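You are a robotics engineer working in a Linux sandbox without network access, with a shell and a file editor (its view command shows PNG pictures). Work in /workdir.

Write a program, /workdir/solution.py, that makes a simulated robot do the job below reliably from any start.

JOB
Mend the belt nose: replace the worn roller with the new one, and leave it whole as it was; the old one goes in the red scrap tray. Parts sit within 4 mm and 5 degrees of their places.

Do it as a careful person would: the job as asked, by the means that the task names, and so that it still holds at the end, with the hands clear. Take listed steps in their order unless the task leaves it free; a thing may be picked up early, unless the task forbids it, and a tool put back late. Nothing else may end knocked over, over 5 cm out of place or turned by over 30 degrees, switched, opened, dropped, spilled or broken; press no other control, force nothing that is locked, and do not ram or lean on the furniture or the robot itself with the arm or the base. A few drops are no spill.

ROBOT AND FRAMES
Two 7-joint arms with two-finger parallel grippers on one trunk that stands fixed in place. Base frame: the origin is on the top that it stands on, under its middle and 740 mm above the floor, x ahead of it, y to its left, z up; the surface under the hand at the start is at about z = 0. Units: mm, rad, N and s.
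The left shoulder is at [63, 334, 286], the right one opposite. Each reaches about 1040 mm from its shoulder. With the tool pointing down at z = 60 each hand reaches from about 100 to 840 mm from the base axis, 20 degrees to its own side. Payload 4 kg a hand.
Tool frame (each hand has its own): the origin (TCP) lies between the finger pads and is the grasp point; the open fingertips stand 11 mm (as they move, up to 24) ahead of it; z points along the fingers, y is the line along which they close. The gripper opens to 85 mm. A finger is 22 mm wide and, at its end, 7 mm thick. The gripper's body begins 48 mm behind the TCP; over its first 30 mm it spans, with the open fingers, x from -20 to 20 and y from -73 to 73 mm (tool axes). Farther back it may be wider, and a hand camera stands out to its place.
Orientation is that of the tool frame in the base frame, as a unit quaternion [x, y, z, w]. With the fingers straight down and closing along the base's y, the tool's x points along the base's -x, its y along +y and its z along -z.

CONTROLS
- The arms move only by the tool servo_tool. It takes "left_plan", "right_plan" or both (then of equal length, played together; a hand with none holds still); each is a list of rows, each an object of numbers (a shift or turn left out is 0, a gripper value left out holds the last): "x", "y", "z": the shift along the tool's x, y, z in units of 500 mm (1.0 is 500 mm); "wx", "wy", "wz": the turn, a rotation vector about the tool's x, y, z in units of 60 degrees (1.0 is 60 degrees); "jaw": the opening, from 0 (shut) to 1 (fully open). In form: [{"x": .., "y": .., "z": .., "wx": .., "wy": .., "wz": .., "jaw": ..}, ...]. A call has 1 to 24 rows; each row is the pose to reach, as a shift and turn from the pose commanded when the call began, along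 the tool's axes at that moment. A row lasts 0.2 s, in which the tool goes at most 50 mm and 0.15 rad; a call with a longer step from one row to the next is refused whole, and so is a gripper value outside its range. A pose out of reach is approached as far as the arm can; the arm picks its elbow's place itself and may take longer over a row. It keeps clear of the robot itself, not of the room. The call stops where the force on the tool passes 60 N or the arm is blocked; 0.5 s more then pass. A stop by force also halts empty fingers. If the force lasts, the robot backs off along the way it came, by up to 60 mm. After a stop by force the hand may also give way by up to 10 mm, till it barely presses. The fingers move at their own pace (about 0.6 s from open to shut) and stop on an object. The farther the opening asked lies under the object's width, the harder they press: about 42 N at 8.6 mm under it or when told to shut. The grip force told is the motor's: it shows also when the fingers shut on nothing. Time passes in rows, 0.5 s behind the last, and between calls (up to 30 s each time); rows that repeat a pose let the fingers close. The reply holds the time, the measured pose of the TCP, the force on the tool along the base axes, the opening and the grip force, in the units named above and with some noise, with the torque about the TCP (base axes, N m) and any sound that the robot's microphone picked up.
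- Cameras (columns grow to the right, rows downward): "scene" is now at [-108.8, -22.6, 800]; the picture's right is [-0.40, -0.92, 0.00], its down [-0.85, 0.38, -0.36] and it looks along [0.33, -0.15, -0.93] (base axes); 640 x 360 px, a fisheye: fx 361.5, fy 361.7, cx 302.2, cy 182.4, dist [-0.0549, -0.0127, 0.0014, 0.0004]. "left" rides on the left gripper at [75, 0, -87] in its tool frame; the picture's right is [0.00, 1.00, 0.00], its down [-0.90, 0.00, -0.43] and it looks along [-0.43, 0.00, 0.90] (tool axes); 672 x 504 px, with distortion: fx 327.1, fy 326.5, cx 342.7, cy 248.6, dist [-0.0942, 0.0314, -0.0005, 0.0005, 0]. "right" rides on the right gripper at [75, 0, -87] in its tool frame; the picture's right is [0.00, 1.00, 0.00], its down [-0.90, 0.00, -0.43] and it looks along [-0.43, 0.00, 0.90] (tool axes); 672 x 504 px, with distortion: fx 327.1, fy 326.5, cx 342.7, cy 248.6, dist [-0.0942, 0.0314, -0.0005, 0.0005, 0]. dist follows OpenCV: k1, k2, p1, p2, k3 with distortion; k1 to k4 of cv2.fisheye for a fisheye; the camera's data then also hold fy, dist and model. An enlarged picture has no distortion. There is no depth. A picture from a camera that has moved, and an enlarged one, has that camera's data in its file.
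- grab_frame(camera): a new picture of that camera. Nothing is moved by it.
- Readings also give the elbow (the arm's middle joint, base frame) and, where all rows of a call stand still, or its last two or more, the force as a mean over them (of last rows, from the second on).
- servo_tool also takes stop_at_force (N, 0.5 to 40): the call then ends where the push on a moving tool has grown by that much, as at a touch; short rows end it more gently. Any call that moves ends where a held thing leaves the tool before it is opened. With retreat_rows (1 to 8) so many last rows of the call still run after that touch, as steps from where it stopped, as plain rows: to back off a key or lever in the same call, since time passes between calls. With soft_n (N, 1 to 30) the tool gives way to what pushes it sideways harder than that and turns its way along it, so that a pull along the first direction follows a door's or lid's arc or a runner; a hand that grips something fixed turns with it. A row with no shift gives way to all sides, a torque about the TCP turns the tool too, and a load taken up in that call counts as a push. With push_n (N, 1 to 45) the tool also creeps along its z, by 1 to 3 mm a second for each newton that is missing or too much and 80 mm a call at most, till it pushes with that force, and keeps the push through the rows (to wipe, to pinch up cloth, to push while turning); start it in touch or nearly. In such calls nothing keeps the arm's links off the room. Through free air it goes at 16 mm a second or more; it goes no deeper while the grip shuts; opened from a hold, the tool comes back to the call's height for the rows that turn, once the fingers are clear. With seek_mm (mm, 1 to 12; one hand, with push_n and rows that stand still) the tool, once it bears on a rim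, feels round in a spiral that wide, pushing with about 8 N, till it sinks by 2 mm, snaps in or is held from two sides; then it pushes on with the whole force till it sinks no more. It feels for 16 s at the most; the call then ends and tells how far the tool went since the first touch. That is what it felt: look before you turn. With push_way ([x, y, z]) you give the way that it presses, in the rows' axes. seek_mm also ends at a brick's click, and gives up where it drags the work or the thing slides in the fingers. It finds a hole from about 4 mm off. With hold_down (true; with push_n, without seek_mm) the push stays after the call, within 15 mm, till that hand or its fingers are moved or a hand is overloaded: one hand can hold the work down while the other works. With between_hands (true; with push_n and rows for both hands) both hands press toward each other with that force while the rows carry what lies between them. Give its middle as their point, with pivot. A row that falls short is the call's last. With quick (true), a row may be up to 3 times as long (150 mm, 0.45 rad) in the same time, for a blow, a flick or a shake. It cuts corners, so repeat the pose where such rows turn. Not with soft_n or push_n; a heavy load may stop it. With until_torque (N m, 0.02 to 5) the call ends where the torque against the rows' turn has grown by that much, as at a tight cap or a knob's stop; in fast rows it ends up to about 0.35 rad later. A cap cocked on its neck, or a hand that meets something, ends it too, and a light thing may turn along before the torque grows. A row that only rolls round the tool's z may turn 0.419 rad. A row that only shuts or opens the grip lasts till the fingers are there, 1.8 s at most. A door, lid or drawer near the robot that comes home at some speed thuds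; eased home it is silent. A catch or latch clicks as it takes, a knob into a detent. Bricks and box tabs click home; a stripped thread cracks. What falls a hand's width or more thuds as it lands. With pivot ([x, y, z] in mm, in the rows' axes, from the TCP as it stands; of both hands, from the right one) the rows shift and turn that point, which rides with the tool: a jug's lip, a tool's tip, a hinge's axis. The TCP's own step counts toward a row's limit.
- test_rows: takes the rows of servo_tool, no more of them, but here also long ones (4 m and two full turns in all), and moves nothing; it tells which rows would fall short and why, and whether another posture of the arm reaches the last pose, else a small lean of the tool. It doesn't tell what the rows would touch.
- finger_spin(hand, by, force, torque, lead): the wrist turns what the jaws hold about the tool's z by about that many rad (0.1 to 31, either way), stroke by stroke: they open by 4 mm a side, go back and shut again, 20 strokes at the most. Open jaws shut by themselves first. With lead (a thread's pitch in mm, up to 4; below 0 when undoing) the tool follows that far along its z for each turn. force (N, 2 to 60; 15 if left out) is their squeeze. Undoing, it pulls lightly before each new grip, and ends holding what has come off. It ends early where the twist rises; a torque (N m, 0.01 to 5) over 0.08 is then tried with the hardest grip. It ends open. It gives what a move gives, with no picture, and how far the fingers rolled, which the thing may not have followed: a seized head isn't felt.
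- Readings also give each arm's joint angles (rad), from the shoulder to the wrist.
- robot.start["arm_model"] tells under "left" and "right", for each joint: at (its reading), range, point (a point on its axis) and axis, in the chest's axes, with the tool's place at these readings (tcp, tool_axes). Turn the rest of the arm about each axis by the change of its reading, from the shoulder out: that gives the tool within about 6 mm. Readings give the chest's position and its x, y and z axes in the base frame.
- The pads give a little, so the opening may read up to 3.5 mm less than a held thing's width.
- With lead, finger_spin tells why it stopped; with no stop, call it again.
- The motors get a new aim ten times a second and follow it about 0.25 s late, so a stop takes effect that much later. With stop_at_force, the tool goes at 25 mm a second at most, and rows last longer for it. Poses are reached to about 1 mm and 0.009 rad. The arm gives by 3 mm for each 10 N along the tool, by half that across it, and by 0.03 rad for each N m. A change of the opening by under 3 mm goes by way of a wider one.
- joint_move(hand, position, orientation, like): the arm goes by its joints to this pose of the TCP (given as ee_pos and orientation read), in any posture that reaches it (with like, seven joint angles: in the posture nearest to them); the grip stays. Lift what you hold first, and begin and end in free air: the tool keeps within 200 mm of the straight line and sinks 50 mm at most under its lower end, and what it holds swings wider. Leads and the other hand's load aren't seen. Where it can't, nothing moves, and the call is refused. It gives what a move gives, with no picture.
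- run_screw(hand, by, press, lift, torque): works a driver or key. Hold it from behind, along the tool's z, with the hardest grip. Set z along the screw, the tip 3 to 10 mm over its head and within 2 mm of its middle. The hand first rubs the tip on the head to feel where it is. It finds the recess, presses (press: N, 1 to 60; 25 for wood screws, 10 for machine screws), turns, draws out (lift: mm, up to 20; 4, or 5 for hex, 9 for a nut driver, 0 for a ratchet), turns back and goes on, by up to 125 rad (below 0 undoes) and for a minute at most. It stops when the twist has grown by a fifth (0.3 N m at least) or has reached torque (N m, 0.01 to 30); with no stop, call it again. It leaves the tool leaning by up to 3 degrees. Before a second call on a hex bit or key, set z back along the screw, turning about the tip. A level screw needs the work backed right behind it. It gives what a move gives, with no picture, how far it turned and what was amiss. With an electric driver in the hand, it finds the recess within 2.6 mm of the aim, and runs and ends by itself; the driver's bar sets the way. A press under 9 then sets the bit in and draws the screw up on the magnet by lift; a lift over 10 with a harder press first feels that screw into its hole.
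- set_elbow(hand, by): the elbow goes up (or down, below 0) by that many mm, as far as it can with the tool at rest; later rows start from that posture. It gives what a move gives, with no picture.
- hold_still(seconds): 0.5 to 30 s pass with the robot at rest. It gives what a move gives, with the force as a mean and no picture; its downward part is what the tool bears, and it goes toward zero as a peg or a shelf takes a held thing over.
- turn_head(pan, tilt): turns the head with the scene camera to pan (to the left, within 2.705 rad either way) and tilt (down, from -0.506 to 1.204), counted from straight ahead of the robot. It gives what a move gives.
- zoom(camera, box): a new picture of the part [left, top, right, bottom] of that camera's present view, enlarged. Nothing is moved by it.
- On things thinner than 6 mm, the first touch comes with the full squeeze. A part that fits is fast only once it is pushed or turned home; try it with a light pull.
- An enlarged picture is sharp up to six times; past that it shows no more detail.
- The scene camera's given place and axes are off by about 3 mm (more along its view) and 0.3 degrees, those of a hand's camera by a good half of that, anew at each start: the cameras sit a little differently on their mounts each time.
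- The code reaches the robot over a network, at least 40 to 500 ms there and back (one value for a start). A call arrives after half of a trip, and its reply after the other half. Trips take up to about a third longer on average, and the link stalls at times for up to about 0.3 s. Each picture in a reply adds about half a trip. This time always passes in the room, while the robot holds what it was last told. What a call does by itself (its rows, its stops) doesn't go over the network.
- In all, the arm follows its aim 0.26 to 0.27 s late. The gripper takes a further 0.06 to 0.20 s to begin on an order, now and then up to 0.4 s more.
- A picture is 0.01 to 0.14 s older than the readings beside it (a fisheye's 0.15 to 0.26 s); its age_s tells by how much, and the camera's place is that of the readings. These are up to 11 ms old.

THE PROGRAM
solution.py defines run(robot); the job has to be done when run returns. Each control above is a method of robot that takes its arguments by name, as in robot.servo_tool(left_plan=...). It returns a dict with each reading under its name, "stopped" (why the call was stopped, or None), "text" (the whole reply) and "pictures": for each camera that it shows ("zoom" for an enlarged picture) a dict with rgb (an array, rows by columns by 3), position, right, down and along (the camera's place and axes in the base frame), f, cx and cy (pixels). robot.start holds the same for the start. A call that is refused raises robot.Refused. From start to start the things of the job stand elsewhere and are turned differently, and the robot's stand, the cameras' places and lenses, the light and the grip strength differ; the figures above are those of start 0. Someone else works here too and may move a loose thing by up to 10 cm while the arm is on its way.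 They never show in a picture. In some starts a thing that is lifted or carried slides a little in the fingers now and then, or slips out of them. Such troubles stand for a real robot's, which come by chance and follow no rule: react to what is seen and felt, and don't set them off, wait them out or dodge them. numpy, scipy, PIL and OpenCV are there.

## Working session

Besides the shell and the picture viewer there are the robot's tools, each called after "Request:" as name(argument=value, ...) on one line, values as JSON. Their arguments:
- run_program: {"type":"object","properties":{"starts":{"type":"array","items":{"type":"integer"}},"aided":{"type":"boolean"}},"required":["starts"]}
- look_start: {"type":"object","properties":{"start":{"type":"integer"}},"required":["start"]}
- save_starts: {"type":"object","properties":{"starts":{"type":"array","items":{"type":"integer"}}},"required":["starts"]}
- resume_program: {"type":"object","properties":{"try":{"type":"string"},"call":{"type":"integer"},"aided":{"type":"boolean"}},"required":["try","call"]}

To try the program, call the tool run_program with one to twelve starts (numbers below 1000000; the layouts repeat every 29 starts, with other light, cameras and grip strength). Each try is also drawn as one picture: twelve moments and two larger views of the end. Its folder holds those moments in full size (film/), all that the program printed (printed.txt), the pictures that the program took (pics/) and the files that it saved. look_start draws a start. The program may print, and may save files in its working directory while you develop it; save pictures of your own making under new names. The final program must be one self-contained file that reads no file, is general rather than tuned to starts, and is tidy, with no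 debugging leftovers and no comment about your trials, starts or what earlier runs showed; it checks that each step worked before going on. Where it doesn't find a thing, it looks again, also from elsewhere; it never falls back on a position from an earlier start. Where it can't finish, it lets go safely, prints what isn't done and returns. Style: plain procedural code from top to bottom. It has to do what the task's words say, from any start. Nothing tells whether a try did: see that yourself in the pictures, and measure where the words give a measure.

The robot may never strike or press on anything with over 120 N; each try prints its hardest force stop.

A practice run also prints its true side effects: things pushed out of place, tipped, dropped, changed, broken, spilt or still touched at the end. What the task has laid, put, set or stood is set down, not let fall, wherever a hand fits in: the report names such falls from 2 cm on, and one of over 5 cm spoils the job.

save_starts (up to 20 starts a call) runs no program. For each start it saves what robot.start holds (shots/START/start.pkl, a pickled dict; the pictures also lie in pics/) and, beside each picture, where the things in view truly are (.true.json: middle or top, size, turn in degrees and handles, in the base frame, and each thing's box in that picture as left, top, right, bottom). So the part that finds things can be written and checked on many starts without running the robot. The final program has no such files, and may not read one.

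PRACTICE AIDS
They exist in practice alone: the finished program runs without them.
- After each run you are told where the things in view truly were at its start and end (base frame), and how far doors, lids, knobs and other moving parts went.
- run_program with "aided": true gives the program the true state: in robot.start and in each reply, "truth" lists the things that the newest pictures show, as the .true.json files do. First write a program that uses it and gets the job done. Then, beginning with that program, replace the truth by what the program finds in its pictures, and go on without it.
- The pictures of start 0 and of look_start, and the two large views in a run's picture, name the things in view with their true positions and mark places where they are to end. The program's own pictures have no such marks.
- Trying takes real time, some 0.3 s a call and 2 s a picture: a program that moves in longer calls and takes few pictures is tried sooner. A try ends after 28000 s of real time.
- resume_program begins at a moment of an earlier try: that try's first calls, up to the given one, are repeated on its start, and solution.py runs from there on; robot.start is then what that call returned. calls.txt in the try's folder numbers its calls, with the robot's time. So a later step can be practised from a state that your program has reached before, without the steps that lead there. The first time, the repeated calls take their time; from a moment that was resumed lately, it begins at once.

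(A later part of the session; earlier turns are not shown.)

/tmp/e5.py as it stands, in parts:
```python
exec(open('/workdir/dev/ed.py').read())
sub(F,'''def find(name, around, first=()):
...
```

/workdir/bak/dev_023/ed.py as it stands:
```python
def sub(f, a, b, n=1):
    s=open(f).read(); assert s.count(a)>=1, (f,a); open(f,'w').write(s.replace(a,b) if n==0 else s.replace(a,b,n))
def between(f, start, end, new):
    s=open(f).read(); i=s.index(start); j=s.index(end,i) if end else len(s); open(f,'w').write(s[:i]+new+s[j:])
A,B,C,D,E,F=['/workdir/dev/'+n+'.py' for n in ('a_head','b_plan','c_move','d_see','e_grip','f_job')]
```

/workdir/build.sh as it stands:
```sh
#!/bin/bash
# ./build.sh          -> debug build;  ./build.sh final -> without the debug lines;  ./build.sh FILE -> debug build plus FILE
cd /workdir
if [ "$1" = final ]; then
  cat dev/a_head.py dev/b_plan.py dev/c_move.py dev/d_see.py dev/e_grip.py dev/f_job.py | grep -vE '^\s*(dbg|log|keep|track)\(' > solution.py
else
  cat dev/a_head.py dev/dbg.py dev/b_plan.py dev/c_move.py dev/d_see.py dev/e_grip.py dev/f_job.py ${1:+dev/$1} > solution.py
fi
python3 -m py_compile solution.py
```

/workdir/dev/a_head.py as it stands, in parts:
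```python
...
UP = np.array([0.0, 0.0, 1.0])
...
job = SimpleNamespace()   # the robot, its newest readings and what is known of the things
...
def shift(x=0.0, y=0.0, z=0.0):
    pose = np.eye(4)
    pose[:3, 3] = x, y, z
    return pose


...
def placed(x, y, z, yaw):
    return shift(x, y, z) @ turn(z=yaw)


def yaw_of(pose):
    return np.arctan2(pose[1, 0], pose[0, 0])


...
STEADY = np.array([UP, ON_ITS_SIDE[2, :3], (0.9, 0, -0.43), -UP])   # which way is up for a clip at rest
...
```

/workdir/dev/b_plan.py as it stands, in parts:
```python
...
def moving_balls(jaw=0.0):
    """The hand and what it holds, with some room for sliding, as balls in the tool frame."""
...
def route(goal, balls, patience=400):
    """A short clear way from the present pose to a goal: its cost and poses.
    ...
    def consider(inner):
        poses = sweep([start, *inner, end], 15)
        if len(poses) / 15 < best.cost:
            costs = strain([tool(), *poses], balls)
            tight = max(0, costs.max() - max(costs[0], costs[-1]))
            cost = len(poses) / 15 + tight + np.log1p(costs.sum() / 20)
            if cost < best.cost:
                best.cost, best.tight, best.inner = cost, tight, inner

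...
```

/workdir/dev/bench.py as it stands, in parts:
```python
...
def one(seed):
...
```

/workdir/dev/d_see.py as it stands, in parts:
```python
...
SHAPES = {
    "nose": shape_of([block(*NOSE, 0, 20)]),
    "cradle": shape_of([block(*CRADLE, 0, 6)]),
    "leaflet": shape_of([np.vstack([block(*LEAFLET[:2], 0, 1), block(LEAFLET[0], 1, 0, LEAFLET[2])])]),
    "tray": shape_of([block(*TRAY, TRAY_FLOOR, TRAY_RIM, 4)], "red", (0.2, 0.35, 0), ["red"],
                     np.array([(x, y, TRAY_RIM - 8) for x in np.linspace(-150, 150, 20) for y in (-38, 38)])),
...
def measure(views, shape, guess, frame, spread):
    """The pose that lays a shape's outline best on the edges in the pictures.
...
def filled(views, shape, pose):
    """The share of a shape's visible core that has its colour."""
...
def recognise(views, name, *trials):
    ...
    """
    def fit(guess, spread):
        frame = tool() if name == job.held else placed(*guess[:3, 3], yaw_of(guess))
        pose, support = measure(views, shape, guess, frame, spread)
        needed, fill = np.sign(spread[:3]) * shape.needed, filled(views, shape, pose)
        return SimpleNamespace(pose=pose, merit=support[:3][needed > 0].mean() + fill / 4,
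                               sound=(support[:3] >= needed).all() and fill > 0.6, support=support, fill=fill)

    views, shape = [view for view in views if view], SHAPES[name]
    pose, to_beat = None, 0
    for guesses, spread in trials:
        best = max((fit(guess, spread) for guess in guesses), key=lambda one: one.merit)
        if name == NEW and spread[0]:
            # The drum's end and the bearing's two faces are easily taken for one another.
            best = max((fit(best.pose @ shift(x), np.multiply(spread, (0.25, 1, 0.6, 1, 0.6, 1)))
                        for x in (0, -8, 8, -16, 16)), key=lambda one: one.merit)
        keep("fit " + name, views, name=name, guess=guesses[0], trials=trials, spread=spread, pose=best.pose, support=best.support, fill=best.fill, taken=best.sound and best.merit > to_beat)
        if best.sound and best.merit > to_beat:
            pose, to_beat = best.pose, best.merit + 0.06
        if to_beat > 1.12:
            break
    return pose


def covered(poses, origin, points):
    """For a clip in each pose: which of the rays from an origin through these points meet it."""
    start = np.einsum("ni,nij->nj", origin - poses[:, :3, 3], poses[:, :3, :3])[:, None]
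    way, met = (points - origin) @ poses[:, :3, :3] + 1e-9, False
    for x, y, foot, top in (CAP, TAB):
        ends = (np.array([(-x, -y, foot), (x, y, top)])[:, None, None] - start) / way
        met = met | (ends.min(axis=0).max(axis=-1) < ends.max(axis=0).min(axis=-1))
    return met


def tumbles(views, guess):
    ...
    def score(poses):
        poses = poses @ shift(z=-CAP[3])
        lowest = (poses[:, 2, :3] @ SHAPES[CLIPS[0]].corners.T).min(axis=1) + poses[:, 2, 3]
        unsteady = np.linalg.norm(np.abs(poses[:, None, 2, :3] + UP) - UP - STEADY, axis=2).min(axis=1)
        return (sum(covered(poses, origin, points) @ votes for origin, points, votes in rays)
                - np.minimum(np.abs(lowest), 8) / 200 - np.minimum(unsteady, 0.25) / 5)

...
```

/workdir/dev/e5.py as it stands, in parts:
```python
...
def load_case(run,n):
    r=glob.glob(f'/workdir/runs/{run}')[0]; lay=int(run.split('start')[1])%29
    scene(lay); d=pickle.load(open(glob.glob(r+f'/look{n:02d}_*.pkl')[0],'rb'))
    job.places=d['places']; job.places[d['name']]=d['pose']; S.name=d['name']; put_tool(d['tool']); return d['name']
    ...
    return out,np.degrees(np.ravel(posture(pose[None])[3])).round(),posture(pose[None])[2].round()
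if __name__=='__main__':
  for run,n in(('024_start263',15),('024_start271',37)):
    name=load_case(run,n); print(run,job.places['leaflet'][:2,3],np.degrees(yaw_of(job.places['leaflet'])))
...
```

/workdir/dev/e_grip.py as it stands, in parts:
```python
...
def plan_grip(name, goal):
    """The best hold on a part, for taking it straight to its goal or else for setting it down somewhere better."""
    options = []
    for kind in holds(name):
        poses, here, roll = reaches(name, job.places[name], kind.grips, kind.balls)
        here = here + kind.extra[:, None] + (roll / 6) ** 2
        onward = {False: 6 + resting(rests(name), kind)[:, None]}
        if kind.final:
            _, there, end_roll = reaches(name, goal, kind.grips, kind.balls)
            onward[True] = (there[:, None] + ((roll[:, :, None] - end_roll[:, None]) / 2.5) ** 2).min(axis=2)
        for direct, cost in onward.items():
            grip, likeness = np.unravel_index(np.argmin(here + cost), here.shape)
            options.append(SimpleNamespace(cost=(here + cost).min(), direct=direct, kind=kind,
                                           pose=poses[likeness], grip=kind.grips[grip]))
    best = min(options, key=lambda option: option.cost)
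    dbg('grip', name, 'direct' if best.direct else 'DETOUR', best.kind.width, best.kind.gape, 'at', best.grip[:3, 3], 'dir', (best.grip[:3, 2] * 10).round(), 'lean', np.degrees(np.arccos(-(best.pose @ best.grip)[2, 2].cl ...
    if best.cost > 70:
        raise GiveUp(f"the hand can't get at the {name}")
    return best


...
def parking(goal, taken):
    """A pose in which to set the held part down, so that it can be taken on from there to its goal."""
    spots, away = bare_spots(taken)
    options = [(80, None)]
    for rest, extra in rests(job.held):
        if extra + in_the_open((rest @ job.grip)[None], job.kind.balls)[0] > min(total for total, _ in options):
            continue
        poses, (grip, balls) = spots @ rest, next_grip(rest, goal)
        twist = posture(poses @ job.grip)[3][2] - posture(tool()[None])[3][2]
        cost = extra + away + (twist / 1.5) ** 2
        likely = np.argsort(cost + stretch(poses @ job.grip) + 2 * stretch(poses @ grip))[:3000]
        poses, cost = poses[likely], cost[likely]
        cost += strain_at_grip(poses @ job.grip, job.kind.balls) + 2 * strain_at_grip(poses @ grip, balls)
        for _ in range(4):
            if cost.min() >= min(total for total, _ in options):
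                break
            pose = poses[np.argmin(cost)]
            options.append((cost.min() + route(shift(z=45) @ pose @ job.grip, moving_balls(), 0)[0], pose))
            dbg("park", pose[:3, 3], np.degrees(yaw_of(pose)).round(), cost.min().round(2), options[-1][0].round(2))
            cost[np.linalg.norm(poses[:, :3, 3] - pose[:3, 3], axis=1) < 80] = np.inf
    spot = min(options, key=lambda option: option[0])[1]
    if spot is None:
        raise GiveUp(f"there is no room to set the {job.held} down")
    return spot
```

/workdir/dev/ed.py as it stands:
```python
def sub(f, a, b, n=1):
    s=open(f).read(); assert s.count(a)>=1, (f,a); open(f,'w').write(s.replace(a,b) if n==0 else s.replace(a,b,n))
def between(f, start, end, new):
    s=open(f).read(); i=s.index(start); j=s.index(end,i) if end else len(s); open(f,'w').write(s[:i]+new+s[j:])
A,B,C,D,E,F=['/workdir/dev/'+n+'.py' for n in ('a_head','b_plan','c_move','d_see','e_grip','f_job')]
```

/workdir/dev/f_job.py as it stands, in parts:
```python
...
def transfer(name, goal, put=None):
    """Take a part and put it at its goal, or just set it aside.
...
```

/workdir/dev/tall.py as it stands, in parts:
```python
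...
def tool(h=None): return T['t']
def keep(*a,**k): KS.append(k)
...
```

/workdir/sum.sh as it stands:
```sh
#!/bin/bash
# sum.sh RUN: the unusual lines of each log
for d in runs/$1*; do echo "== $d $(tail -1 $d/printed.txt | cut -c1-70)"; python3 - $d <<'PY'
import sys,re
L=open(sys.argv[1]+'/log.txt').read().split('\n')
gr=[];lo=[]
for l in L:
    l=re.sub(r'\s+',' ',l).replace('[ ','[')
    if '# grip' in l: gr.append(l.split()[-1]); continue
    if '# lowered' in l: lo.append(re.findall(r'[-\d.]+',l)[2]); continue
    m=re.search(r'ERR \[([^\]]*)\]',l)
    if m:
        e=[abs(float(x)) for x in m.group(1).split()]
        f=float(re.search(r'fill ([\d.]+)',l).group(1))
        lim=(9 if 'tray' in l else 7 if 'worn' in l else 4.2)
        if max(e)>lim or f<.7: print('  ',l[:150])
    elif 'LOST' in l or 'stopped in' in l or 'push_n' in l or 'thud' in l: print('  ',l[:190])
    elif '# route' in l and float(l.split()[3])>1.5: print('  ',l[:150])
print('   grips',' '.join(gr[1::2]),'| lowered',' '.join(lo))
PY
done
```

```bash
cd /workdir && python3 - <<'EOF'
exec(open('dev/ed.py').read())
sub(E,"            options.append((cost.min() + route(shift(z=45) @ pose @ job.grip, moving_balls(), 0)[0], pose))\n",
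"""            trip, _ = route(shift(z=45) @ pose @ job.grip, moving_balls(), patience=0)
            options.append((cost.min() + 10 * np.log1p(trip / 10), pose))
""")
sub(E,"if best.cost > 70:","if best.cost > 120:")
sub(B,"max(costs[0], costs[-1]))","max(costs[0], min(costs[-1], 20)))")
sub(D,"""        unsteady = np.linalg.norm(np.abs(poses[:, None, 2, :3] + UP) - UP - STEADY, axis=2).min(axis=1)
""","""        up = np.column_stack([np.abs(poses[:, 2, :2]), poses[:, 2, 2]])
        unsteady = np.linalg.norm(up[:, None] - STEADY, axis=2).min(axis=1)
""")
between(D,"    def fit(guess, spread):","def covered(",'''    def fit(guess, spread):
        frame = tool() if name == job.held else placed(*guess[:3, 3], yaw_of(guess))
        pose, support = measure(views, shape, guess, frame, spread)
        fill = filled(views, shape, pose)
        return SimpleNamespace(pose=pose, support=support[:3], fill=fill,
                               merit=support[:3][needed > 0].mean() + fill / 4)

    views, shape = [view for view in views if view], SHAPES[name]
    pose, to_beat = None, 0
    for guesses, spread in trials:
        needed = np.sign(spread[:3]) * shape.needed
        best = max((fit(guess, spread) for guess in guesses), key=lambda one: one.merit)
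        if name == NEW and spread[0]:
            # The drum's end and the bearing's two faces are easily taken for one another.
            best = max((fit(best.pose @ shift(x), np.multiply(spread, (0.25, 1, 0.6, 1, 0.6, 1)))
                        for x in (0, -8, 8, -16, 16)), key=lambda one: one.merit)
        keep("fit " + name, views, name=name, guess=guesses[0], trials=trials, spread=spread, pose=best.pose, support=best.support, fill=best.fill, taken=(best.support >= needed).all() and best.fill > 0.6 and best.merit > to_beat)
        if (best.support >= needed).all() and best.fill > 0.6 and best.merit > to_beat:
            pose, to_beat = best.pose, best.merit + 0.06
        if to_beat > 1.12:
            break
    return pose


''')
EOF
cat > dev/e6.py <<'EOF'
src=open('/workdir/dev/e5.py').read(); exec(src[:src.index("if __name__")])
def dbg(*a):
    if a[0] in('grip','PEAK') or a[0]=='route' and a[2]>3: print(re.sub(r'\s+',' ',' '.join(map(str,a)))[:150])
for run,n in(('024_start263',15),('024_start271',37)):
    name=load_case(run,n)
    try: transfer(name,partial(post,name),snap_clip); print('ok')
    except GiveUp as e: print(e)
EOF
OMP_NUM_THREADS=1 python3 dev/e6.py; OMP_NUM_THREADS=1 python3 dev/bench.py '[16]' v | cut -c1-150 | head -30
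```

```text
grip near clip DETOUR 34.0 46 at [ 10.5 -23.7 17. ] dir [-4. 9. -0.] lean 26.0 all [99. 99. 99. 99. 99. 99. 99. 19.2] 19.18
grip near clip DETOUR 34.0 46 at [ 10.5 -23.7 17. ] dir [-4. 9. -0.] lean 26.0 all [99. 99. 99. 99. 99. 99. 99. 19.2] 19.18
route 110.93 102.17
route 212.85 203.66
route 27.12 15.56
grip near clip DETOUR 32.0 42 at [ -0. -20.9 41.7] dir [ 0. 7. -7.] lean 53.0 all [99. 99. 99. 99. 9.5 10. 99. 17.8] 9.47
grip near clip DETOUR 32.0 42 at [ -0. -20.9 41.7] dir [ 0. 7. -7.] lean 53.0 all [99. 99. 99. 99. 9.5 10. 99. 17.8] 9.47
grip near clip direct 14.0 36 at [ 9. 0. 44.5] dir [-5. 0. -9.] lean 28.0 all [ 6. 1.3 8. 3.3 6. 7. 7. 99. ] 1.35
grip near clip direct 14.0 36 at [ 9. 0. 44.5] dir [-5. 0. -9.] lean 28.0 all [ 6. 1.3 8. 3.3 6. 7. 7. 99. ] 1.35
ok
grip near clip DETOUR 32.0 42 at [ 0. 25.3 38. ] dir [-0. -9. -4.] lean 37.0 all [99. 99. 99. 99. 74.9 99. 99. 77.7] 74.86
route 13.62 7.88
grip near clip DETOUR 32.0 42 at [ 0. 25.3 38. ] dir [-0. -9. -4.] lean 37.0 all [99. 99. 99. 99. 74.9 99. 99. 77.7] 74.86
PEAK 62.7 11 12 {'stop_at_force': 5}
PEAK 62.7 0 1 {}
PEAK 39.2 0 8 {'stop_at_force': 25}
route 194.96 178.77
grip near clip direct 14.0 36 at [ 7.8 0. 44.5] dir [-4. 0. -9.] lean 24.0 all [ 6. 1.5 8. 3.5 6. 7. 7. 99. ] 1.48
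grip near clip direct 14.0 36 at [ 7.8 0. 44.5] dir [-4. 0. -9.] lean 24.0 all [ 6. 1.5 8. 3.5 6. 7. 7. 99. ] 1.48
ok
16 L1 near clip [ 170. -112.] yaw 126.0 tilt 101.0 ok grips 3 peak 2.9 cpu 24 parks [ 550. -572. 13.] [ 490. -672. 0.] [ 95. -214. 54.]
     grip near clip DETOUR 34.0 46 at [ 0. 25.9 17. ] dir [ 0. -10. 0.] lean 11.0 all [99. 99. 99. 99. 99. 36.7 99. 21.5] 21.53
     route 1.73 0
     grip near clip DETOUR 34.0 46 at [ 0. 25.9 17. ] dir [ 0. -10. 0.] lean 11.0 all [99. 99. 99. 99. 99. 36.7 99. 21.5] 21.53
     route 607.55 597.56
     park [ 609.9 -331.9 13. ] 0.0 14.43 55.67
     route 412.86 402.89
     park [ 609.9 -411.9 13. ] 0.0 14.72 52.16
     route 170.09 160.89
     park [ 589.9 -491.9 13. ] -20.0 15.24 44.15
     route 81.16 73.09
     park [ 549.9 -571.9 13. ] -20.0 15.37 37.47
     route 5.73 0
     PUT [ 550. -572. 13.]
     grip near clip DETOUR 32.0 42 at [ 0. 19.5 42.3] dir [-0. -7. -7.] lean 57.0 all [99. 99. 99. 99. 9.1 9.5 99. 17.8] 9.06
     route 2.4 0
     grip near clip DETOUR 32.0 42 at [ 0. 19.5 42.3] dir [-0. -7. -7.] lean 57.0 all [99. 99. 99. 99. 9.1 9.5 99. 17.8] 9.06
     route 2.4 0
     park [ 489.9 -671.9 0. ] -20.0 2.39 4.55
     route 2.53 0
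     park [ 589.9 -471.9 0. ] -40.0 2.45 4.71
     route 2.53 0
     park [ 609.9 -391.9 0. ] -20.0 3.78 6.04
     route 2.4 0
     PUT [ 490. -672. 0.]
     grip near clip direct 14.0 36 at [ 7.8 0. 44.5] dir [-4. 0. -9.] lean 24.0 all [ 6. 0.4 8. 2.4 6. 7. 7. 99. ] 0.44
     route 2.27 0
     grip near clip direct 14.0 36 at [ 7.8 0. 44.5] dir [-4. 0. -9.] lean 24.0 all [ 6. 0.4 8. 2.4 6. 7. 7. 99. ] 0.44
     route 4.6 0.0
     PUT [ 95. -214. 54.]
```

```bash
cd /workdir && ./build.sh && echo built
```

```text
built
```

Request:
run_program(starts=[273,274,275,290,291,292,293,294,296,299,300,301], aided=true)

```text
start 273: the program ran to its end; ended at 335 s after 172 calls; force stops 0; side effects: none; picture: runs/025_start273/film.png
truly, at the start (base frame, mm): new roller middle [18.0, -110.0, 30.0], turned 45.0 degrees; keeper clip middle [94.0, -214.0, 71.0], turned -45.0 degrees; keeper clip middle [281.0, -401.0, 71.0], turned -45.0 degrees; worn roller middle [187.0, -308.0, 40.0], turned -45.0 degrees; red scrap tray top [393.0, -491.0, 4.0], turned -45.0 degrees; leaflet middle [488.0, -109.0, 133.0], turned -42.0 degrees; scrap tray middle [393.0, -491.0, 15.0], turned -45.0 degrees
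truly, at the end (base frame, mm): new roller middle [187.0, -307.0, 40.0], turned -45.0 degrees; keeper clip middle [94.0, -214.0, 71.0], turned -45.0 degrees; keeper clip middle [281.0, -401.0, 71.0], turned -45.0 degrees; worn roller middle [393.0, -490.0, 22.0], turned -135.0 degrees; red scrap tray top [393.0, -491.0, 4.0], turned -45.0 degrees; leaflet middle [488.0, -109.0, 133.0], turned -42.0 degrees; scrap tray middle [393.0, -491.0, 15.0], turned -45.0 degrees
The belt nose is mended and the worn roller is in the scrap tray.

start 274: the program ran to its end; ended at 358 s after 156 calls; force stops 0; side effects: none; picture: runs/025_start274/film.png
truly, at the start (base frame, mm): new roller middle [18.0, -110.0, 30.0], turned 45.0 degrees; keeper clip middle [94.0, -214.0, 71.0], turned -45.0 degrees; keeper clip middle [281.0, -401.0, 71.0], turned -45.0 degrees; worn roller middle [187.0, -308.0, 40.0], turned -45.0 degrees; red scrap tray top [393.0, -491.0, 4.0], turned -45.0 degrees; leaflet middle [477.0, -112.0, 133.0], turned -39.0 degrees; scrap tray middle [393.0, -491.0, 15.0], turned -45.0 degrees
truly, at the end (base frame, mm): new roller middle [188.0, -308.0, 40.0], turned -45.0 degrees; keeper clip middle [94.0, -214.0, 71.0], turned -45.0 degrees; keeper clip middle [281.0, -401.0, 71.0], turned -45.0 degrees; worn roller middle [394.0, -489.0, 22.0], turned -135.0 degrees; red scrap tray top [393.0, -491.0, 4.0], turned -45.0 degrees; leaflet middle [477.0, -112.0, 133.0], turned -39.0 degrees; scrap tray middle [393.0, -491.0, 15.0], turned -45.0 degrees
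The belt nose is mended and the worn roller is in the scrap tray.

start 275: the program ran to its end; ended at 309 s after 152 calls; force stops 0; side effects: none; picture: runs/025_start275/film.png
truly, at the start (base frame, mm): new roller middle [18.0, -110.0, 30.0], turned 45.0 degrees; keeper clip middle [94.0, -214.0, 71.0], turned -45.0 degrees; keeper clip middle [281.0, -401.0, 71.0], turned -45.0 degrees; worn roller middle [187.0, -308.0, 40.0], turned -45.0 degrees; red scrap tray top [393.0, -491.0, 4.0], turned -45.0 degrees; leaflet middle [388.0, -52.0, 133.0], turned -35.0 degrees; scrap tray middle [393.0, -491.0, 15.0], turned -45.0 degrees
truly, at the end (base frame, mm): new roller middle [189.0, -308.0, 40.0], turned -45.0 degrees; keeper clip middle [94.0, -214.0, 71.0], turned -45.0 degrees; keeper clip middle [281.0, -401.0, 71.0], turned -45.0 degrees; worn roller middle [394.0, -490.0, 22.0], turned -134.0 degrees; red scrap tray top [393.0, -491.0, 4.0], turned -45.0 degrees; leaflet middle [388.0, -52.0, 133.0], turned -35.0 degrees; scrap tray middle [393.0, -491.0, 15.0], turned -45.0 degrees
The belt nose is mended and the worn roller is in the scrap tray.

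start 290: the program ran to its end; ended at 304 s after 148 calls; force stops 0; side effects: none; picture: runs/025_start290/film.png
truly, at the start (base frame, mm): new roller middle [50.0, -178.0, 18.0], turned -124.0 degrees; keeper clip middle [94.0, -214.0, 71.0], turned -45.0 degrees; keeper clip middle [281.0, -401.0, 71.0], turned -45.0 degrees; worn roller middle [187.0, -308.0, 40.0], turned -45.0 degrees; red scrap tray top [392.0, -491.0, 4.0], turned -45.0 degrees; scrap tray middle [392.0, -491.0, 15.0], turned -45.0 degrees; leaflet middle [318.0, -26.0, 133.0], turned -34.0 degrees
truly, at the end (base frame, mm): new roller middle [187.0, -307.0, 40.0], turned 135.0 degrees; keeper clip middle [94.0, -214.0, 71.0], turned -45.0 degrees; keeper clip middle [281.0, -401.0, 71.0], turned -45.0 degrees; worn roller middle [394.0, -490.0, 22.0], turned -135.0 degrees; red scrap tray top [392.0, -491.0, 4.0], turned -45.0 degrees; scrap tray middle [392.0, -491.0, 15.0], turned -45.0 degrees; leaflet middle [318.0, -26.0, 133.0], turned -34.0 degrees
The belt nose is mended and the worn roller is in the scrap tray.

start 291: the program ran to its end; ended at 284 s after 146 calls; force stops 0; side effects: none; picture: runs/025_start291/film.png
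truly, at the start (base frame, mm): new roller middle [189.0, -156.0, 18.0], turned 155.0 degrees; keeper clip middle [94.0, -214.0, 71.0], turned -45.0 degrees; keeper clip middle [281.0, -401.0, 71.0], turned -45.0 degrees; worn roller middle [187.0, -308.0, 40.0], turned -45.0 degrees; red scrap tray top [392.0, -491.0, 4.0], turned -45.0 degrees; leaflet middle [380.0, -68.0, 133.0], turned -45.0 degrees; scrap tray middle [392.0, -491.0, 15.0], turned -45.0 degrees
truly, at the end (base frame, mm): new roller middle [188.0, -307.0, 40.0], turned 135.0 degrees; keeper clip middle [94.0, -214.0, 71.0], turned -45.0 degrees; keeper clip middle [281.0, -401.0, 71.0], turned -45.0 degrees; worn roller middle [392.0, -490.0, 22.0], turned -135.0 degrees; red scrap tray top [392.0, -491.0, 4.0], turned -45.0 degrees; leaflet middle [380.0, -68.0, 133.0], turned -45.0 degrees; scrap tray middle [392.0, -491.0, 15.0], turned -45.0 degrees
The belt nose is mended and the worn roller is in the scrap tray.

start 292: the program ran to its end; ended at 320 s after 154 calls; force stops 0; side effects: none; picture: runs/025_start292/film.png
truly, at the start (base frame, mm): new roller middle [40.0, -202.0, 18.0], turned -127.0 degrees; keeper clip middle [94.0, -214.0, 71.0], turned -45.0 degrees; keeper clip middle [281.0, -401.0, 71.0], turned -45.0 degrees; worn roller middle [187.0, -308.0, 40.0], turned -45.0 degrees; red scrap tray top [393.0, -491.0, 4.0], turned -45.0 degrees; leaflet middle [357.0, -126.0, 133.0], turned -46.0 degrees; scrap tray middle [393.0, -491.0, 15.0], turned -45.0 degrees
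truly, at the end (base frame, mm): new roller middle [187.0, -307.0, 40.0], turned 135.0 degrees; keeper clip middle [94.0, -214.0, 71.0], turned -45.0 degrees; keeper clip middle [281.0, -401.0, 71.0], turned -45.0 degrees; worn roller middle [392.0, -489.0, 22.0], turned -135.0 degrees; red scrap tray top [393.0, -491.0, 4.0], turned -45.0 degrees; leaflet middle [357.0, -126.0, 133.0], turned -46.0 degrees; scrap tray middle [393.0, -491.0, 15.0], turned -45.0 degrees
The belt nose is mended and the worn roller is in the scrap tray.

start 293: the program ran to its end; ended at 297 s after 145 calls; force stops 0; side effects: none; picture: runs/025_start293/film.png
truly, at the start (base frame, mm): new roller middle [9.0, -188.0, 18.0], turned 43.0 degrees; keeper clip middle [94.0, -214.0, 71.0], turned -45.0 degrees; keeper clip middle [281.0, -401.0, 71.0], turned -45.0 degrees; worn roller middle [187.0, -308.0, 40.0], turned -45.0 degrees; red scrap tray top [393.0, -491.0, 4.0], turned -45.0 degrees; scrap tray middle [393.0, -491.0, 15.0], turned -45.0 degrees; leaflet middle [286.0, -38.0, 133.0], turned -44.0 degrees
truly, at the end (base frame, mm): new roller middle [187.0, -307.0, 40.0], turned -45.0 degrees; keeper clip middle [94.0, -214.0, 71.0], turned -45.0 degrees; keeper clip middle [281.0, -401.0, 71.0], turned -45.0 degrees; worn roller middle [393.0, -490.0, 22.0], turned -134.0 degrees; red scrap tray top [393.0, -491.0, 4.0], turned -45.0 degrees; scrap tray middle [393.0, -491.0, 15.0], turned -45.0 degrees; leaflet middle [286.0, -38.0, 133.0], turned -44.0 degrees
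The belt nose is mended and the worn roller is in the scrap tray.

start 294: the program ran to its end; ended at 406 s after 185 calls; force stops 0; side effects: none; picture: runs/025_start294/film.png
truly, at the start (base frame, mm): new roller middle [18.0, -110.0, 30.0], turned 45.0 degrees; keeper clip middle [94.0, -214.0, 71.0], turned -45.0 degrees; keeper clip middle [281.0, -401.0, 71.0], turned -45.0 degrees; worn roller middle [187.0, -308.0, 40.0], turned -45.0 degrees; red scrap tray top [393.0, -491.0, 4.0], turned -45.0 degrees; leaflet middle [428.0, -66.0, 133.0], turned -50.0 degrees; scrap tray middle [393.0, -491.0, 15.0], turned -45.0 degrees
truly, at the end (base frame, mm): new roller middle [187.0, -307.0, 40.0], turned -45.0 degrees; keeper clip middle [94.0, -214.0, 71.0], turned -45.0 degrees; keeper clip middle [281.0, -401.0, 71.0], turned -45.0 degrees; worn roller middle [393.0, -489.0, 22.0], turned -134.0 degrees; red scrap tray top [393.0, -491.0, 4.0], turned -45.0 degrees; leaflet middle [428.0, -66.0, 133.0], turned -50.0 degrees; scrap tray middle [393.0, -491.0, 15.0], turned -45.0 degrees
The belt nose is mended and the worn roller is in the scrap tray.

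start 296: the program ran to its end; ended at 270 s after 145 calls; force stops 0; side effects: none; picture: runs/025_start296/film.png
truly, at the start (base frame, mm): new roller middle [66.0, -167.0, 18.0], turned -146.0 degrees; keeper clip middle [94.0, -214.0, 71.0], turned -45.0 degrees; keeper clip middle [281.0, -401.0, 71.0], turned -45.0 degrees; worn roller middle [187.0, -308.0, 40.0], turned -45.0 degrees; red scrap tray top [393.0, -491.0, 4.0], turned -45.0 degrees; leaflet middle [428.0, -96.0, 133.0], turned -41.0 degrees; scrap tray middle [393.0, -491.0, 15.0], turned -45.0 degrees
truly, at the end (base frame, mm): new roller middle [188.0, -308.0, 40.0], turned 135.0 degrees; keeper clip middle [94.0, -214.0, 71.0], turned -45.0 degrees; keeper clip middle [281.0, -401.0, 71.0], turned -45.0 degrees; worn roller middle [393.0, -488.0, 22.0], turned -134.0 degrees; red scrap tray top [393.0, -491.0, 4.0], turned -45.0 degrees; leaflet middle [428.0, -96.0, 133.0], turned -41.0 degrees; scrap tray middle [393.0, -491.0, 15.0], turned -45.0 degrees
The belt nose is mended and the worn roller is in the scrap tray.

start 299: the program ran to its end; ended at 351 s after 184 calls; force stops 0; side effects: none; picture: runs/025_start299/film.png
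truly, at the start (base frame, mm): new roller middle [33.0, -209.0, 18.0], turned -131.0 degrees; keeper clip middle [94.0, -214.0, 71.0], turned -45.0 degrees; keeper clip middle [281.0, -401.0, 71.0], turned -45.0 degrees; worn roller middle [187.0, -308.0, 40.0], turned -45.0 degrees; red scrap tray top [393.0, -491.0, 4.0], turned -45.0 degrees; leaflet middle [470.0, -107.0, 133.0], turned -43.0 degrees; scrap tray middle [393.0, -491.0, 15.0], turned -45.0 degrees
truly, at the end (base frame, mm): new roller middle [187.0, -307.0, 40.0], turned 135.0 degrees; keeper clip middle [94.0, -214.0, 71.0], turned -45.0 degrees; keeper clip middle [281.0, -401.0, 71.0], turned -45.0 degrees; worn roller middle [394.0, -490.0, 22.0], turned -135.0 degrees; red scrap tray top [393.0, -491.0, 4.0], turned -45.0 degrees; leaflet middle [470.0, -107.0, 133.0], turned -43.0 degrees; scrap tray middle [393.0, -491.0, 15.0], turned -45.0 degrees
The belt nose is mended and the worn roller is in the scrap tray.

start 300: the program ran to its end; ended at 308 s after 152 calls; force stops 0; side effects: none; picture: runs/025_start300/film.png
truly, at the start (base frame, mm): new roller middle [18.0, -110.0, 30.0], turned 45.0 degrees; keeper clip middle [94.0, -214.0, 71.0], turned -45.0 degrees; keeper clip middle [281.0, -401.0, 71.0], turned -45.0 degrees; worn roller middle [187.0, -308.0, 40.0], turned -45.0 degrees; red scrap tray top [392.0, -491.0, 4.0], turned -45.0 degrees; leaflet middle [357.0, -55.0, 133.0], turned -38.0 degrees; scrap tray middle [392.0, -491.0, 15.0], turned -45.0 degrees
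truly, at the end (base frame, mm): new roller middle [188.0, -307.0, 40.0], turned -45.0 degrees; keeper clip middle [94.0, -214.0, 71.0], turned -45.0 degrees; keeper clip middle [281.0, -401.0, 71.0], turned -45.0 degrees; worn roller middle [393.0, -489.0, 22.0], turned -134.0 degrees; red scrap tray top [392.0, -491.0, 4.0], turned -45.0 degrees; leaflet middle [357.0, -55.0, 133.0], turned -38.0 degrees; scrap tray middle [392.0, -491.0, 15.0], turned -45.0 degrees
The belt nose is mended and the worn roller is in the scrap tray.

start 301: the program ran to its end; ended at 333 s after 147 calls; force stops 0; side effects: none; picture: runs/025_start301/film.png
truly, at the start (base frame, mm): new roller middle [385.0, 477.0, 30.0], turned -45.0 degrees; keeper clip middle [281.0, 401.0, 71.0], turned -135.0 degrees; keeper clip middle [94.0, 214.0, 71.0], turned -135.0 degrees; worn roller middle [187.0, 308.0, 40.0], turned -135.0 degrees; red scrap tray top [253.0, 225.0, 4.0], turned 133.0 degrees; leaflet middle [492.0, 141.0, 133.0], turned -123.0 degrees; scrap tray middle [253.0, 225.0, 15.0], turned 133.0 degrees
truly, at the end (base frame, mm): new roller middle [187.0, 307.0, 40.0], turned -135.0 degrees; keeper clip middle [281.0, 401.0, 71.0], turned -135.0 degrees; keeper clip middle [94.0, 214.0, 71.0], turned -134.0 degrees; worn roller middle [252.0, 223.0, 22.0], turned -136.0 degrees; red scrap tray top [253.0, 225.0, 4.0], turned 133.0 degrees; leaflet middle [492.0, 141.0, 133.0], turned -123.0 degrees; scrap tray middle [253.0, 225.0, 15.0], turned 133.0 degrees
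The belt nose is mended and the worn roller is in the scrap tray.
```

```bash
cd /workdir && ./sum.sh 025 | cut -c1-150 | sed 's/The belt nose is mended.*/OK/'
```

```text
== runs/025_start273 OK
    # 5 fit new roller + sr d [-1.5 3.5 9. -0. -0. 0.7] sup [85 87 85] fill 0.97 ERR [1.9 -5.1 -3. -0.3] 
    # route 30.06 20.0
    # route 50.5 40.0
   t=252.1 [99.1 -208.8 123.5] e=0.8/0.008 F [-0.4 0.4 0.1] w 0.0 24.6 stopped in row 8 (right hand): the held thing left the tool; the commanded pose
    # LOST near clip
   grips 0.09 0.42 2.67 3.4 0.42 3.47 0.09 | lowered -0. 0.5 1.6 -0.8 -1. -0.4
== runs/025_start274 OK
    # 2 fit near clip + s d [0.3 1.7 1.2 0. 0. -0.3] sup [82 94 89] fill 1.0 ERR [6.1 1.3 1.2 0.1] 
    # 3 fit tray + sr d [-0.9 -3.6 0. 0. 0. 1. ] sup [43 49 50] fill 0.99 ERR [9.3 -0.5 0. -0. ] 
    # 5 fit new roller + sr d [-1.8 7.9 12.6 -0. -0.2 1.2] sup [88 91 88] fill 0.97 ERR [5.7 3.2 0.6 0.2] 
    # route 30.06 20.0
    # route 50.42 40.0
   t=342.8 [281.4 -400.3 96.7] e=0.2/0.007 F [-0.2 0.7 0.7] w 14.3 42.9 {'push_n': 22, 'seek_mm': 4, 'push_way': [0.060896220989833626, -0.00084011341
   grips 0.09 0.42 2.67 2.96 0.42 0.09 | lowered 0.3 0.4 0.1 -0.8 -0.9 -0.5
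== runs/025_start275 OK
    # 5 fit new roller + sr d [-5.4 7.6 11. 0. -0. 1. ] sup [87 90 87] fill 0.95 ERR [2. -5.1 -1. -0. ] 
    # route 30.05 20.0
    # route 50.38 40.0
   grips 0.09 0.42 2.67 3.09 0.42 0.09 | lowered -0.1 0.5 -0.2 -0.6 -1. -0.4
== runs/025_start290 OK
    # 15 fit near clip + held sr d [1.1 -0.3 0.2 -0.1 -1.5 0.1] sup [84 77 77] fill 1.0 ERR [37.9 145.6 45.5 -59.7] 
    # 16 fit near clip - held sr d [1.2 -0.2 0.1 -0.1 -1.8 0.1] sup [83 77 78] fill 1.0 ERR [38. 145.6 45.5 -59.8] 
    # 17 fit near clip + sr d [0.7 0.4 0.2 0. 0. 0.1] sup [51 82 63] fill 1.0 ERR [38.3 146.2 0.2 -59.9] 
    # 18 fit near clip - sr d [1. 0.4 0.2 0. -1.2 0.1] sup [49 83 61] fill 1.0 ERR [38.4 145.9 0.2 -59.9] 
    # route 5.69 2.47
    # 29 fit near clip + sr d [0. -0.2 0. 0. 0. 0. ] sup [51 85 63] fill 1.0 ERR [38.1 146.1 0.2 -59.9] 
    # 30 fit near clip - sr d [0.2 -0.2 0. 0.1 -0.9 -0. ] sup [52 85 63] fill 0.97 ERR [38.2 145.9 0.2 -59.9] 
   grips 0.09 0.42 2.67 4.91 0.42 0.09 | lowered -0.1 0.4 -0.2 -1.1 -0.7 -0.9
== runs/025_start291 OK
    # 1 fit far clip + s d [-6.9 -3.9 0.8 0. 0. -0.7] sup [80 87 86] fill 1.0 ERR [1.2 8.7 0.8 0.3] [new [189. -156. 18.] 155.0 0] [keep [94. -214. 71
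    # 2 fit near clip + s d [1.7 -2.1 0.8 0. 0. -0.5] sup [79 94 88] fill 1.0 ERR [2.7 7.6 0.8 -0.2] 
    # 14 fit near clip + held sr d [0.2 0.6 -0.9 0.1 -1.9 -0.1] sup [84 83 82] fill 1.0 ERR [9.2 81.1 42.9 -60.1] 
    # 15 fit near clip + sr d [1.2 0.7 0.2 0. 0. 0.1] sup [86 86 90] fill 1.0 ERR [11.3 79.6 0.2 -59.9] 
    # route 6.37 4.64
    # 26 fit near clip + sr d [-0.1 -0.2 -0.1 0. 0. -0. ] sup [84 86 87] fill 1.0 ERR [11. 79.6 0.1 -59.9] 
   grips 0.09 0.42 2.67 2.58 0.43 0.09 | lowered 0.1 4.2 -0.5 -0.8 -0.7 -1.
== runs/025_start292 OK
    # 1 fit far clip + s d [-8.7 -2.3 0.5 0. 0. -0.7] sup [78 91 90] fill 1.0 ERR [-8.5 2.1 0.5 0.3] [new [40. -202. 18.] -127.0 90] [keep [94. -214. 
    # 2 fit near clip + s d [2.7 -1.9 0.4 0. 0. -0.4] sup [77 94 88] fill 1.0 ERR [-5.6 0.9 0.4 -0.1] 
    # 5 fit new roller + sr d [0.9 2.3 2.5 0. -0.7 1.2] sup [96 90 91] fill 0.98 ERR [-6.1 -1.2 2.5 0.2] 
    # 12 fit far clip + sr d [0.7 -0.4 0.3 0. 0. -0.2] sup [94 99 96] fill 0.69 ERR [-0.3 0.6 0.3 -0.2] 
    # route 13.72 8.45
    # route 13.51 7.77
    # route 5.63 2.47
   grips 0.09 0.42 2.67 6.77 0.43 0.09 | lowered 0. 0.7 -0.3 -1.3 -1.3 -1.
== runs/025_start293 OK
    # 2 fit near clip + s d [1.8 1.4 1.2 0. 0. -0.4] sup [79 94 88] fill 1.0 ERR [-2.7 -4.4 1.2 -0.3] 
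    # 5 fit new roller + sr d [-1.1 2.9 0.8 -0. -0.1 -1.2] sup [89 97 93] fill 0.98 ERR [-1.4 -4.3 0.8 -0.2] 
    # route 72.09 65.44
    # route 8.88 5.91
   grips 0.09 0.42 2.67 6.9 0.42 0.09 | lowered 0.9 0.4 0.2 -0.8 -0.7 -1.1
== runs/025_start294 OK
    # 5 fit new roller - sr d [-0.3 -7.4 -0.2 0. 0.1 -6.4] sup [45 39 41] fill 0.38 ERR [-507.9 635.7 -12.2 -79.4] 
    # 6 fit new roller - sr d [-16.9 -8.3 -23.7 -0.1 -1.9 -8.3] sup [46 51 48] fill 0.29 ERR [-513.7 651.2 -35.7 -81.2] 
    # route 30.05 20.0
    # route 50.34 40.0
    # 28 fit new roller + sr d [0. 1. 5.3 0. -3.1 0. ] sup [45 70 51] fill 0.93 ERR [1.2 1.1 5.3 -0.1] 
    # 29 fit new roller - sr d [8.2 -0. -5. -0. 0.2 -0. ] sup [47 86 71] fill 0.91 ERR [9.4 1. 0.3 -0.1] 
    # 30 fit new roller + sr d [8.3 -0.1 -5.7 -0. 3.6 -0.1] sup [55 87 73] fill 0.91 ERR [9.8 1. 0.1 -0.2] 
    # 37 fit far clip - sr d [0.4 2.6 0.3 0. 0. -0.2] sup [0 0 0] fill 0.0 ERR [-59.3 -10.4 0.4 -11.8] 
    # 38 fit far clip - sr d [0.2 0.6 0.6 0.1 0.2 0.1] sup [0 0 0] fill 0.0 ERR [-59.9 -12.3 0.7 -11.6] 
   grips 0.09 0.42 2.67 3.03 1.15 0.42 0.09 0.12 | lowered 0.3 -0.4 -0.6 -0.5 -0.7 -0.9 -0.9
== runs/025_start296 OK
    # 1 fit far clip + s d [-5.7 2.9 -0.5 0. 0. -0.5] sup [77 91 90] fill 1.0 ERR [2.3 7.5 -0.5 0.5] [new [66. -167. 18.] -146.0 72] [keep [94. -214. 
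    # 2 fit near clip + s d [2.1 -2.2 0.2 0. 0. -0.4] sup [82 94 88] fill 1.0 ERR [3.4 4.7 0.2 0. ] 
    # 14 fit near clip + held sr d [0.5 0.5 -0.1 -0.1 -1.4 -0.1] sup [86 81 82] fill 1.0 ERR [32.4 116.4 46.9 -59.9] 
    # 15 fit near clip + sr d [0.1 0.3 0.3 0. 0. -0.3] sup [70 89 78] fill 1.0 ERR [32.1 117. 0.3 -60.3] 
    # 16 fit near clip - sr d [0.3 0.3 0.4 0.2 -0.8 -0.3] sup [76 86 82] fill 1.0 ERR [32.3 116.8 0.4 -60.3] 
    # 27 fit near clip + sr d [-0.1 0.3 0.1 0. 0. 0. ] sup [80 89 86] fill 1.0 ERR [32.4 117.2 0.4 -60.3] 
   grips 0.09 0.42 2.67 5.02 0.42 0.09 | lowered 0.3 0.2 -0.2 -0.3 -0.9 -0.7
== runs/025_start299 OK
    # LOST near clip
    # route 5.49 2.47
   t=264.2 [143.4 -168.1 114.4] e=60.7/0.247 F [0.3 0.1 -0.9] w 0.1 17.6 stopped in row 14 (right hand): the held thing left the tool; the commanded p
    # LOST near clip
   grips 0.09 0.42 0.42 2.67 6.54 0.43 0.43 0.09 | lowered 1. 0.5 -0.1 -1. -0.7 -0.9
== runs/025_start300 OK
    # 14 fit near clip + held sr d [0.5 0.4 -0. 0. -1.5 0.2] sup [85 80 80] fill 1.0 ERR [34.3 119.8 46.3 -59.3] 
    # 15 fit near clip + sr d [0.5 0.1 -0. 0. 0. 0.1] sup [86 94 89] fill 1.0 ERR [33.2 119.6 -0. -59.9] 
    # route 30.12 20.0
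    # route 50.4 40.0
    # 26 fit near clip + sr d [-0. 0.1 0. 0. 0. 0. ] sup [84 95 88] fill 1.0 ERR [33.3 119.6 0. -59.9] 
   grips 0.09 0.42 2.67 2.67 0.42 0.09 | lowered 0.7 -0. 0.3 -0.5 -0.8 -0.4
== runs/025_start301 OK
    # 2 fit near clip + s d [-3.1 -0.4 0.4 0. 0. 0.5] sup [78 94 89] fill 1.0 ERR [2.8 -5.8 0.4 -0.1] 
    # 5 fit new roller - sl d [10.1 -2.1 0.3 -0. 0. -1. ] sup [29 45 50] fill 0.98 ERR [-108.2 865.2 -11.7 0. ] 
    # 6 fit new roller - sl d [13.9 -0.5 17.6 -0. -3.1 -1.7] sup [28 47 55] fill 0.98 ERR [-104.4 866.9 5.6 -0.7] 
    # 7 fit new roller + sl d [5.3 23.1 19.2 0. 0.1 -1. ] sup [71 86 88] fill 0.99 ERR [2.9 -2.6 7.2 -0. ] 
    # route 6.66 3.67
   grips 0.09 0.42 2.8 0.81 0.42 0.09 | lowered 0.4 -0.7 -0.9 -1.1 -1.2 -0.9
```

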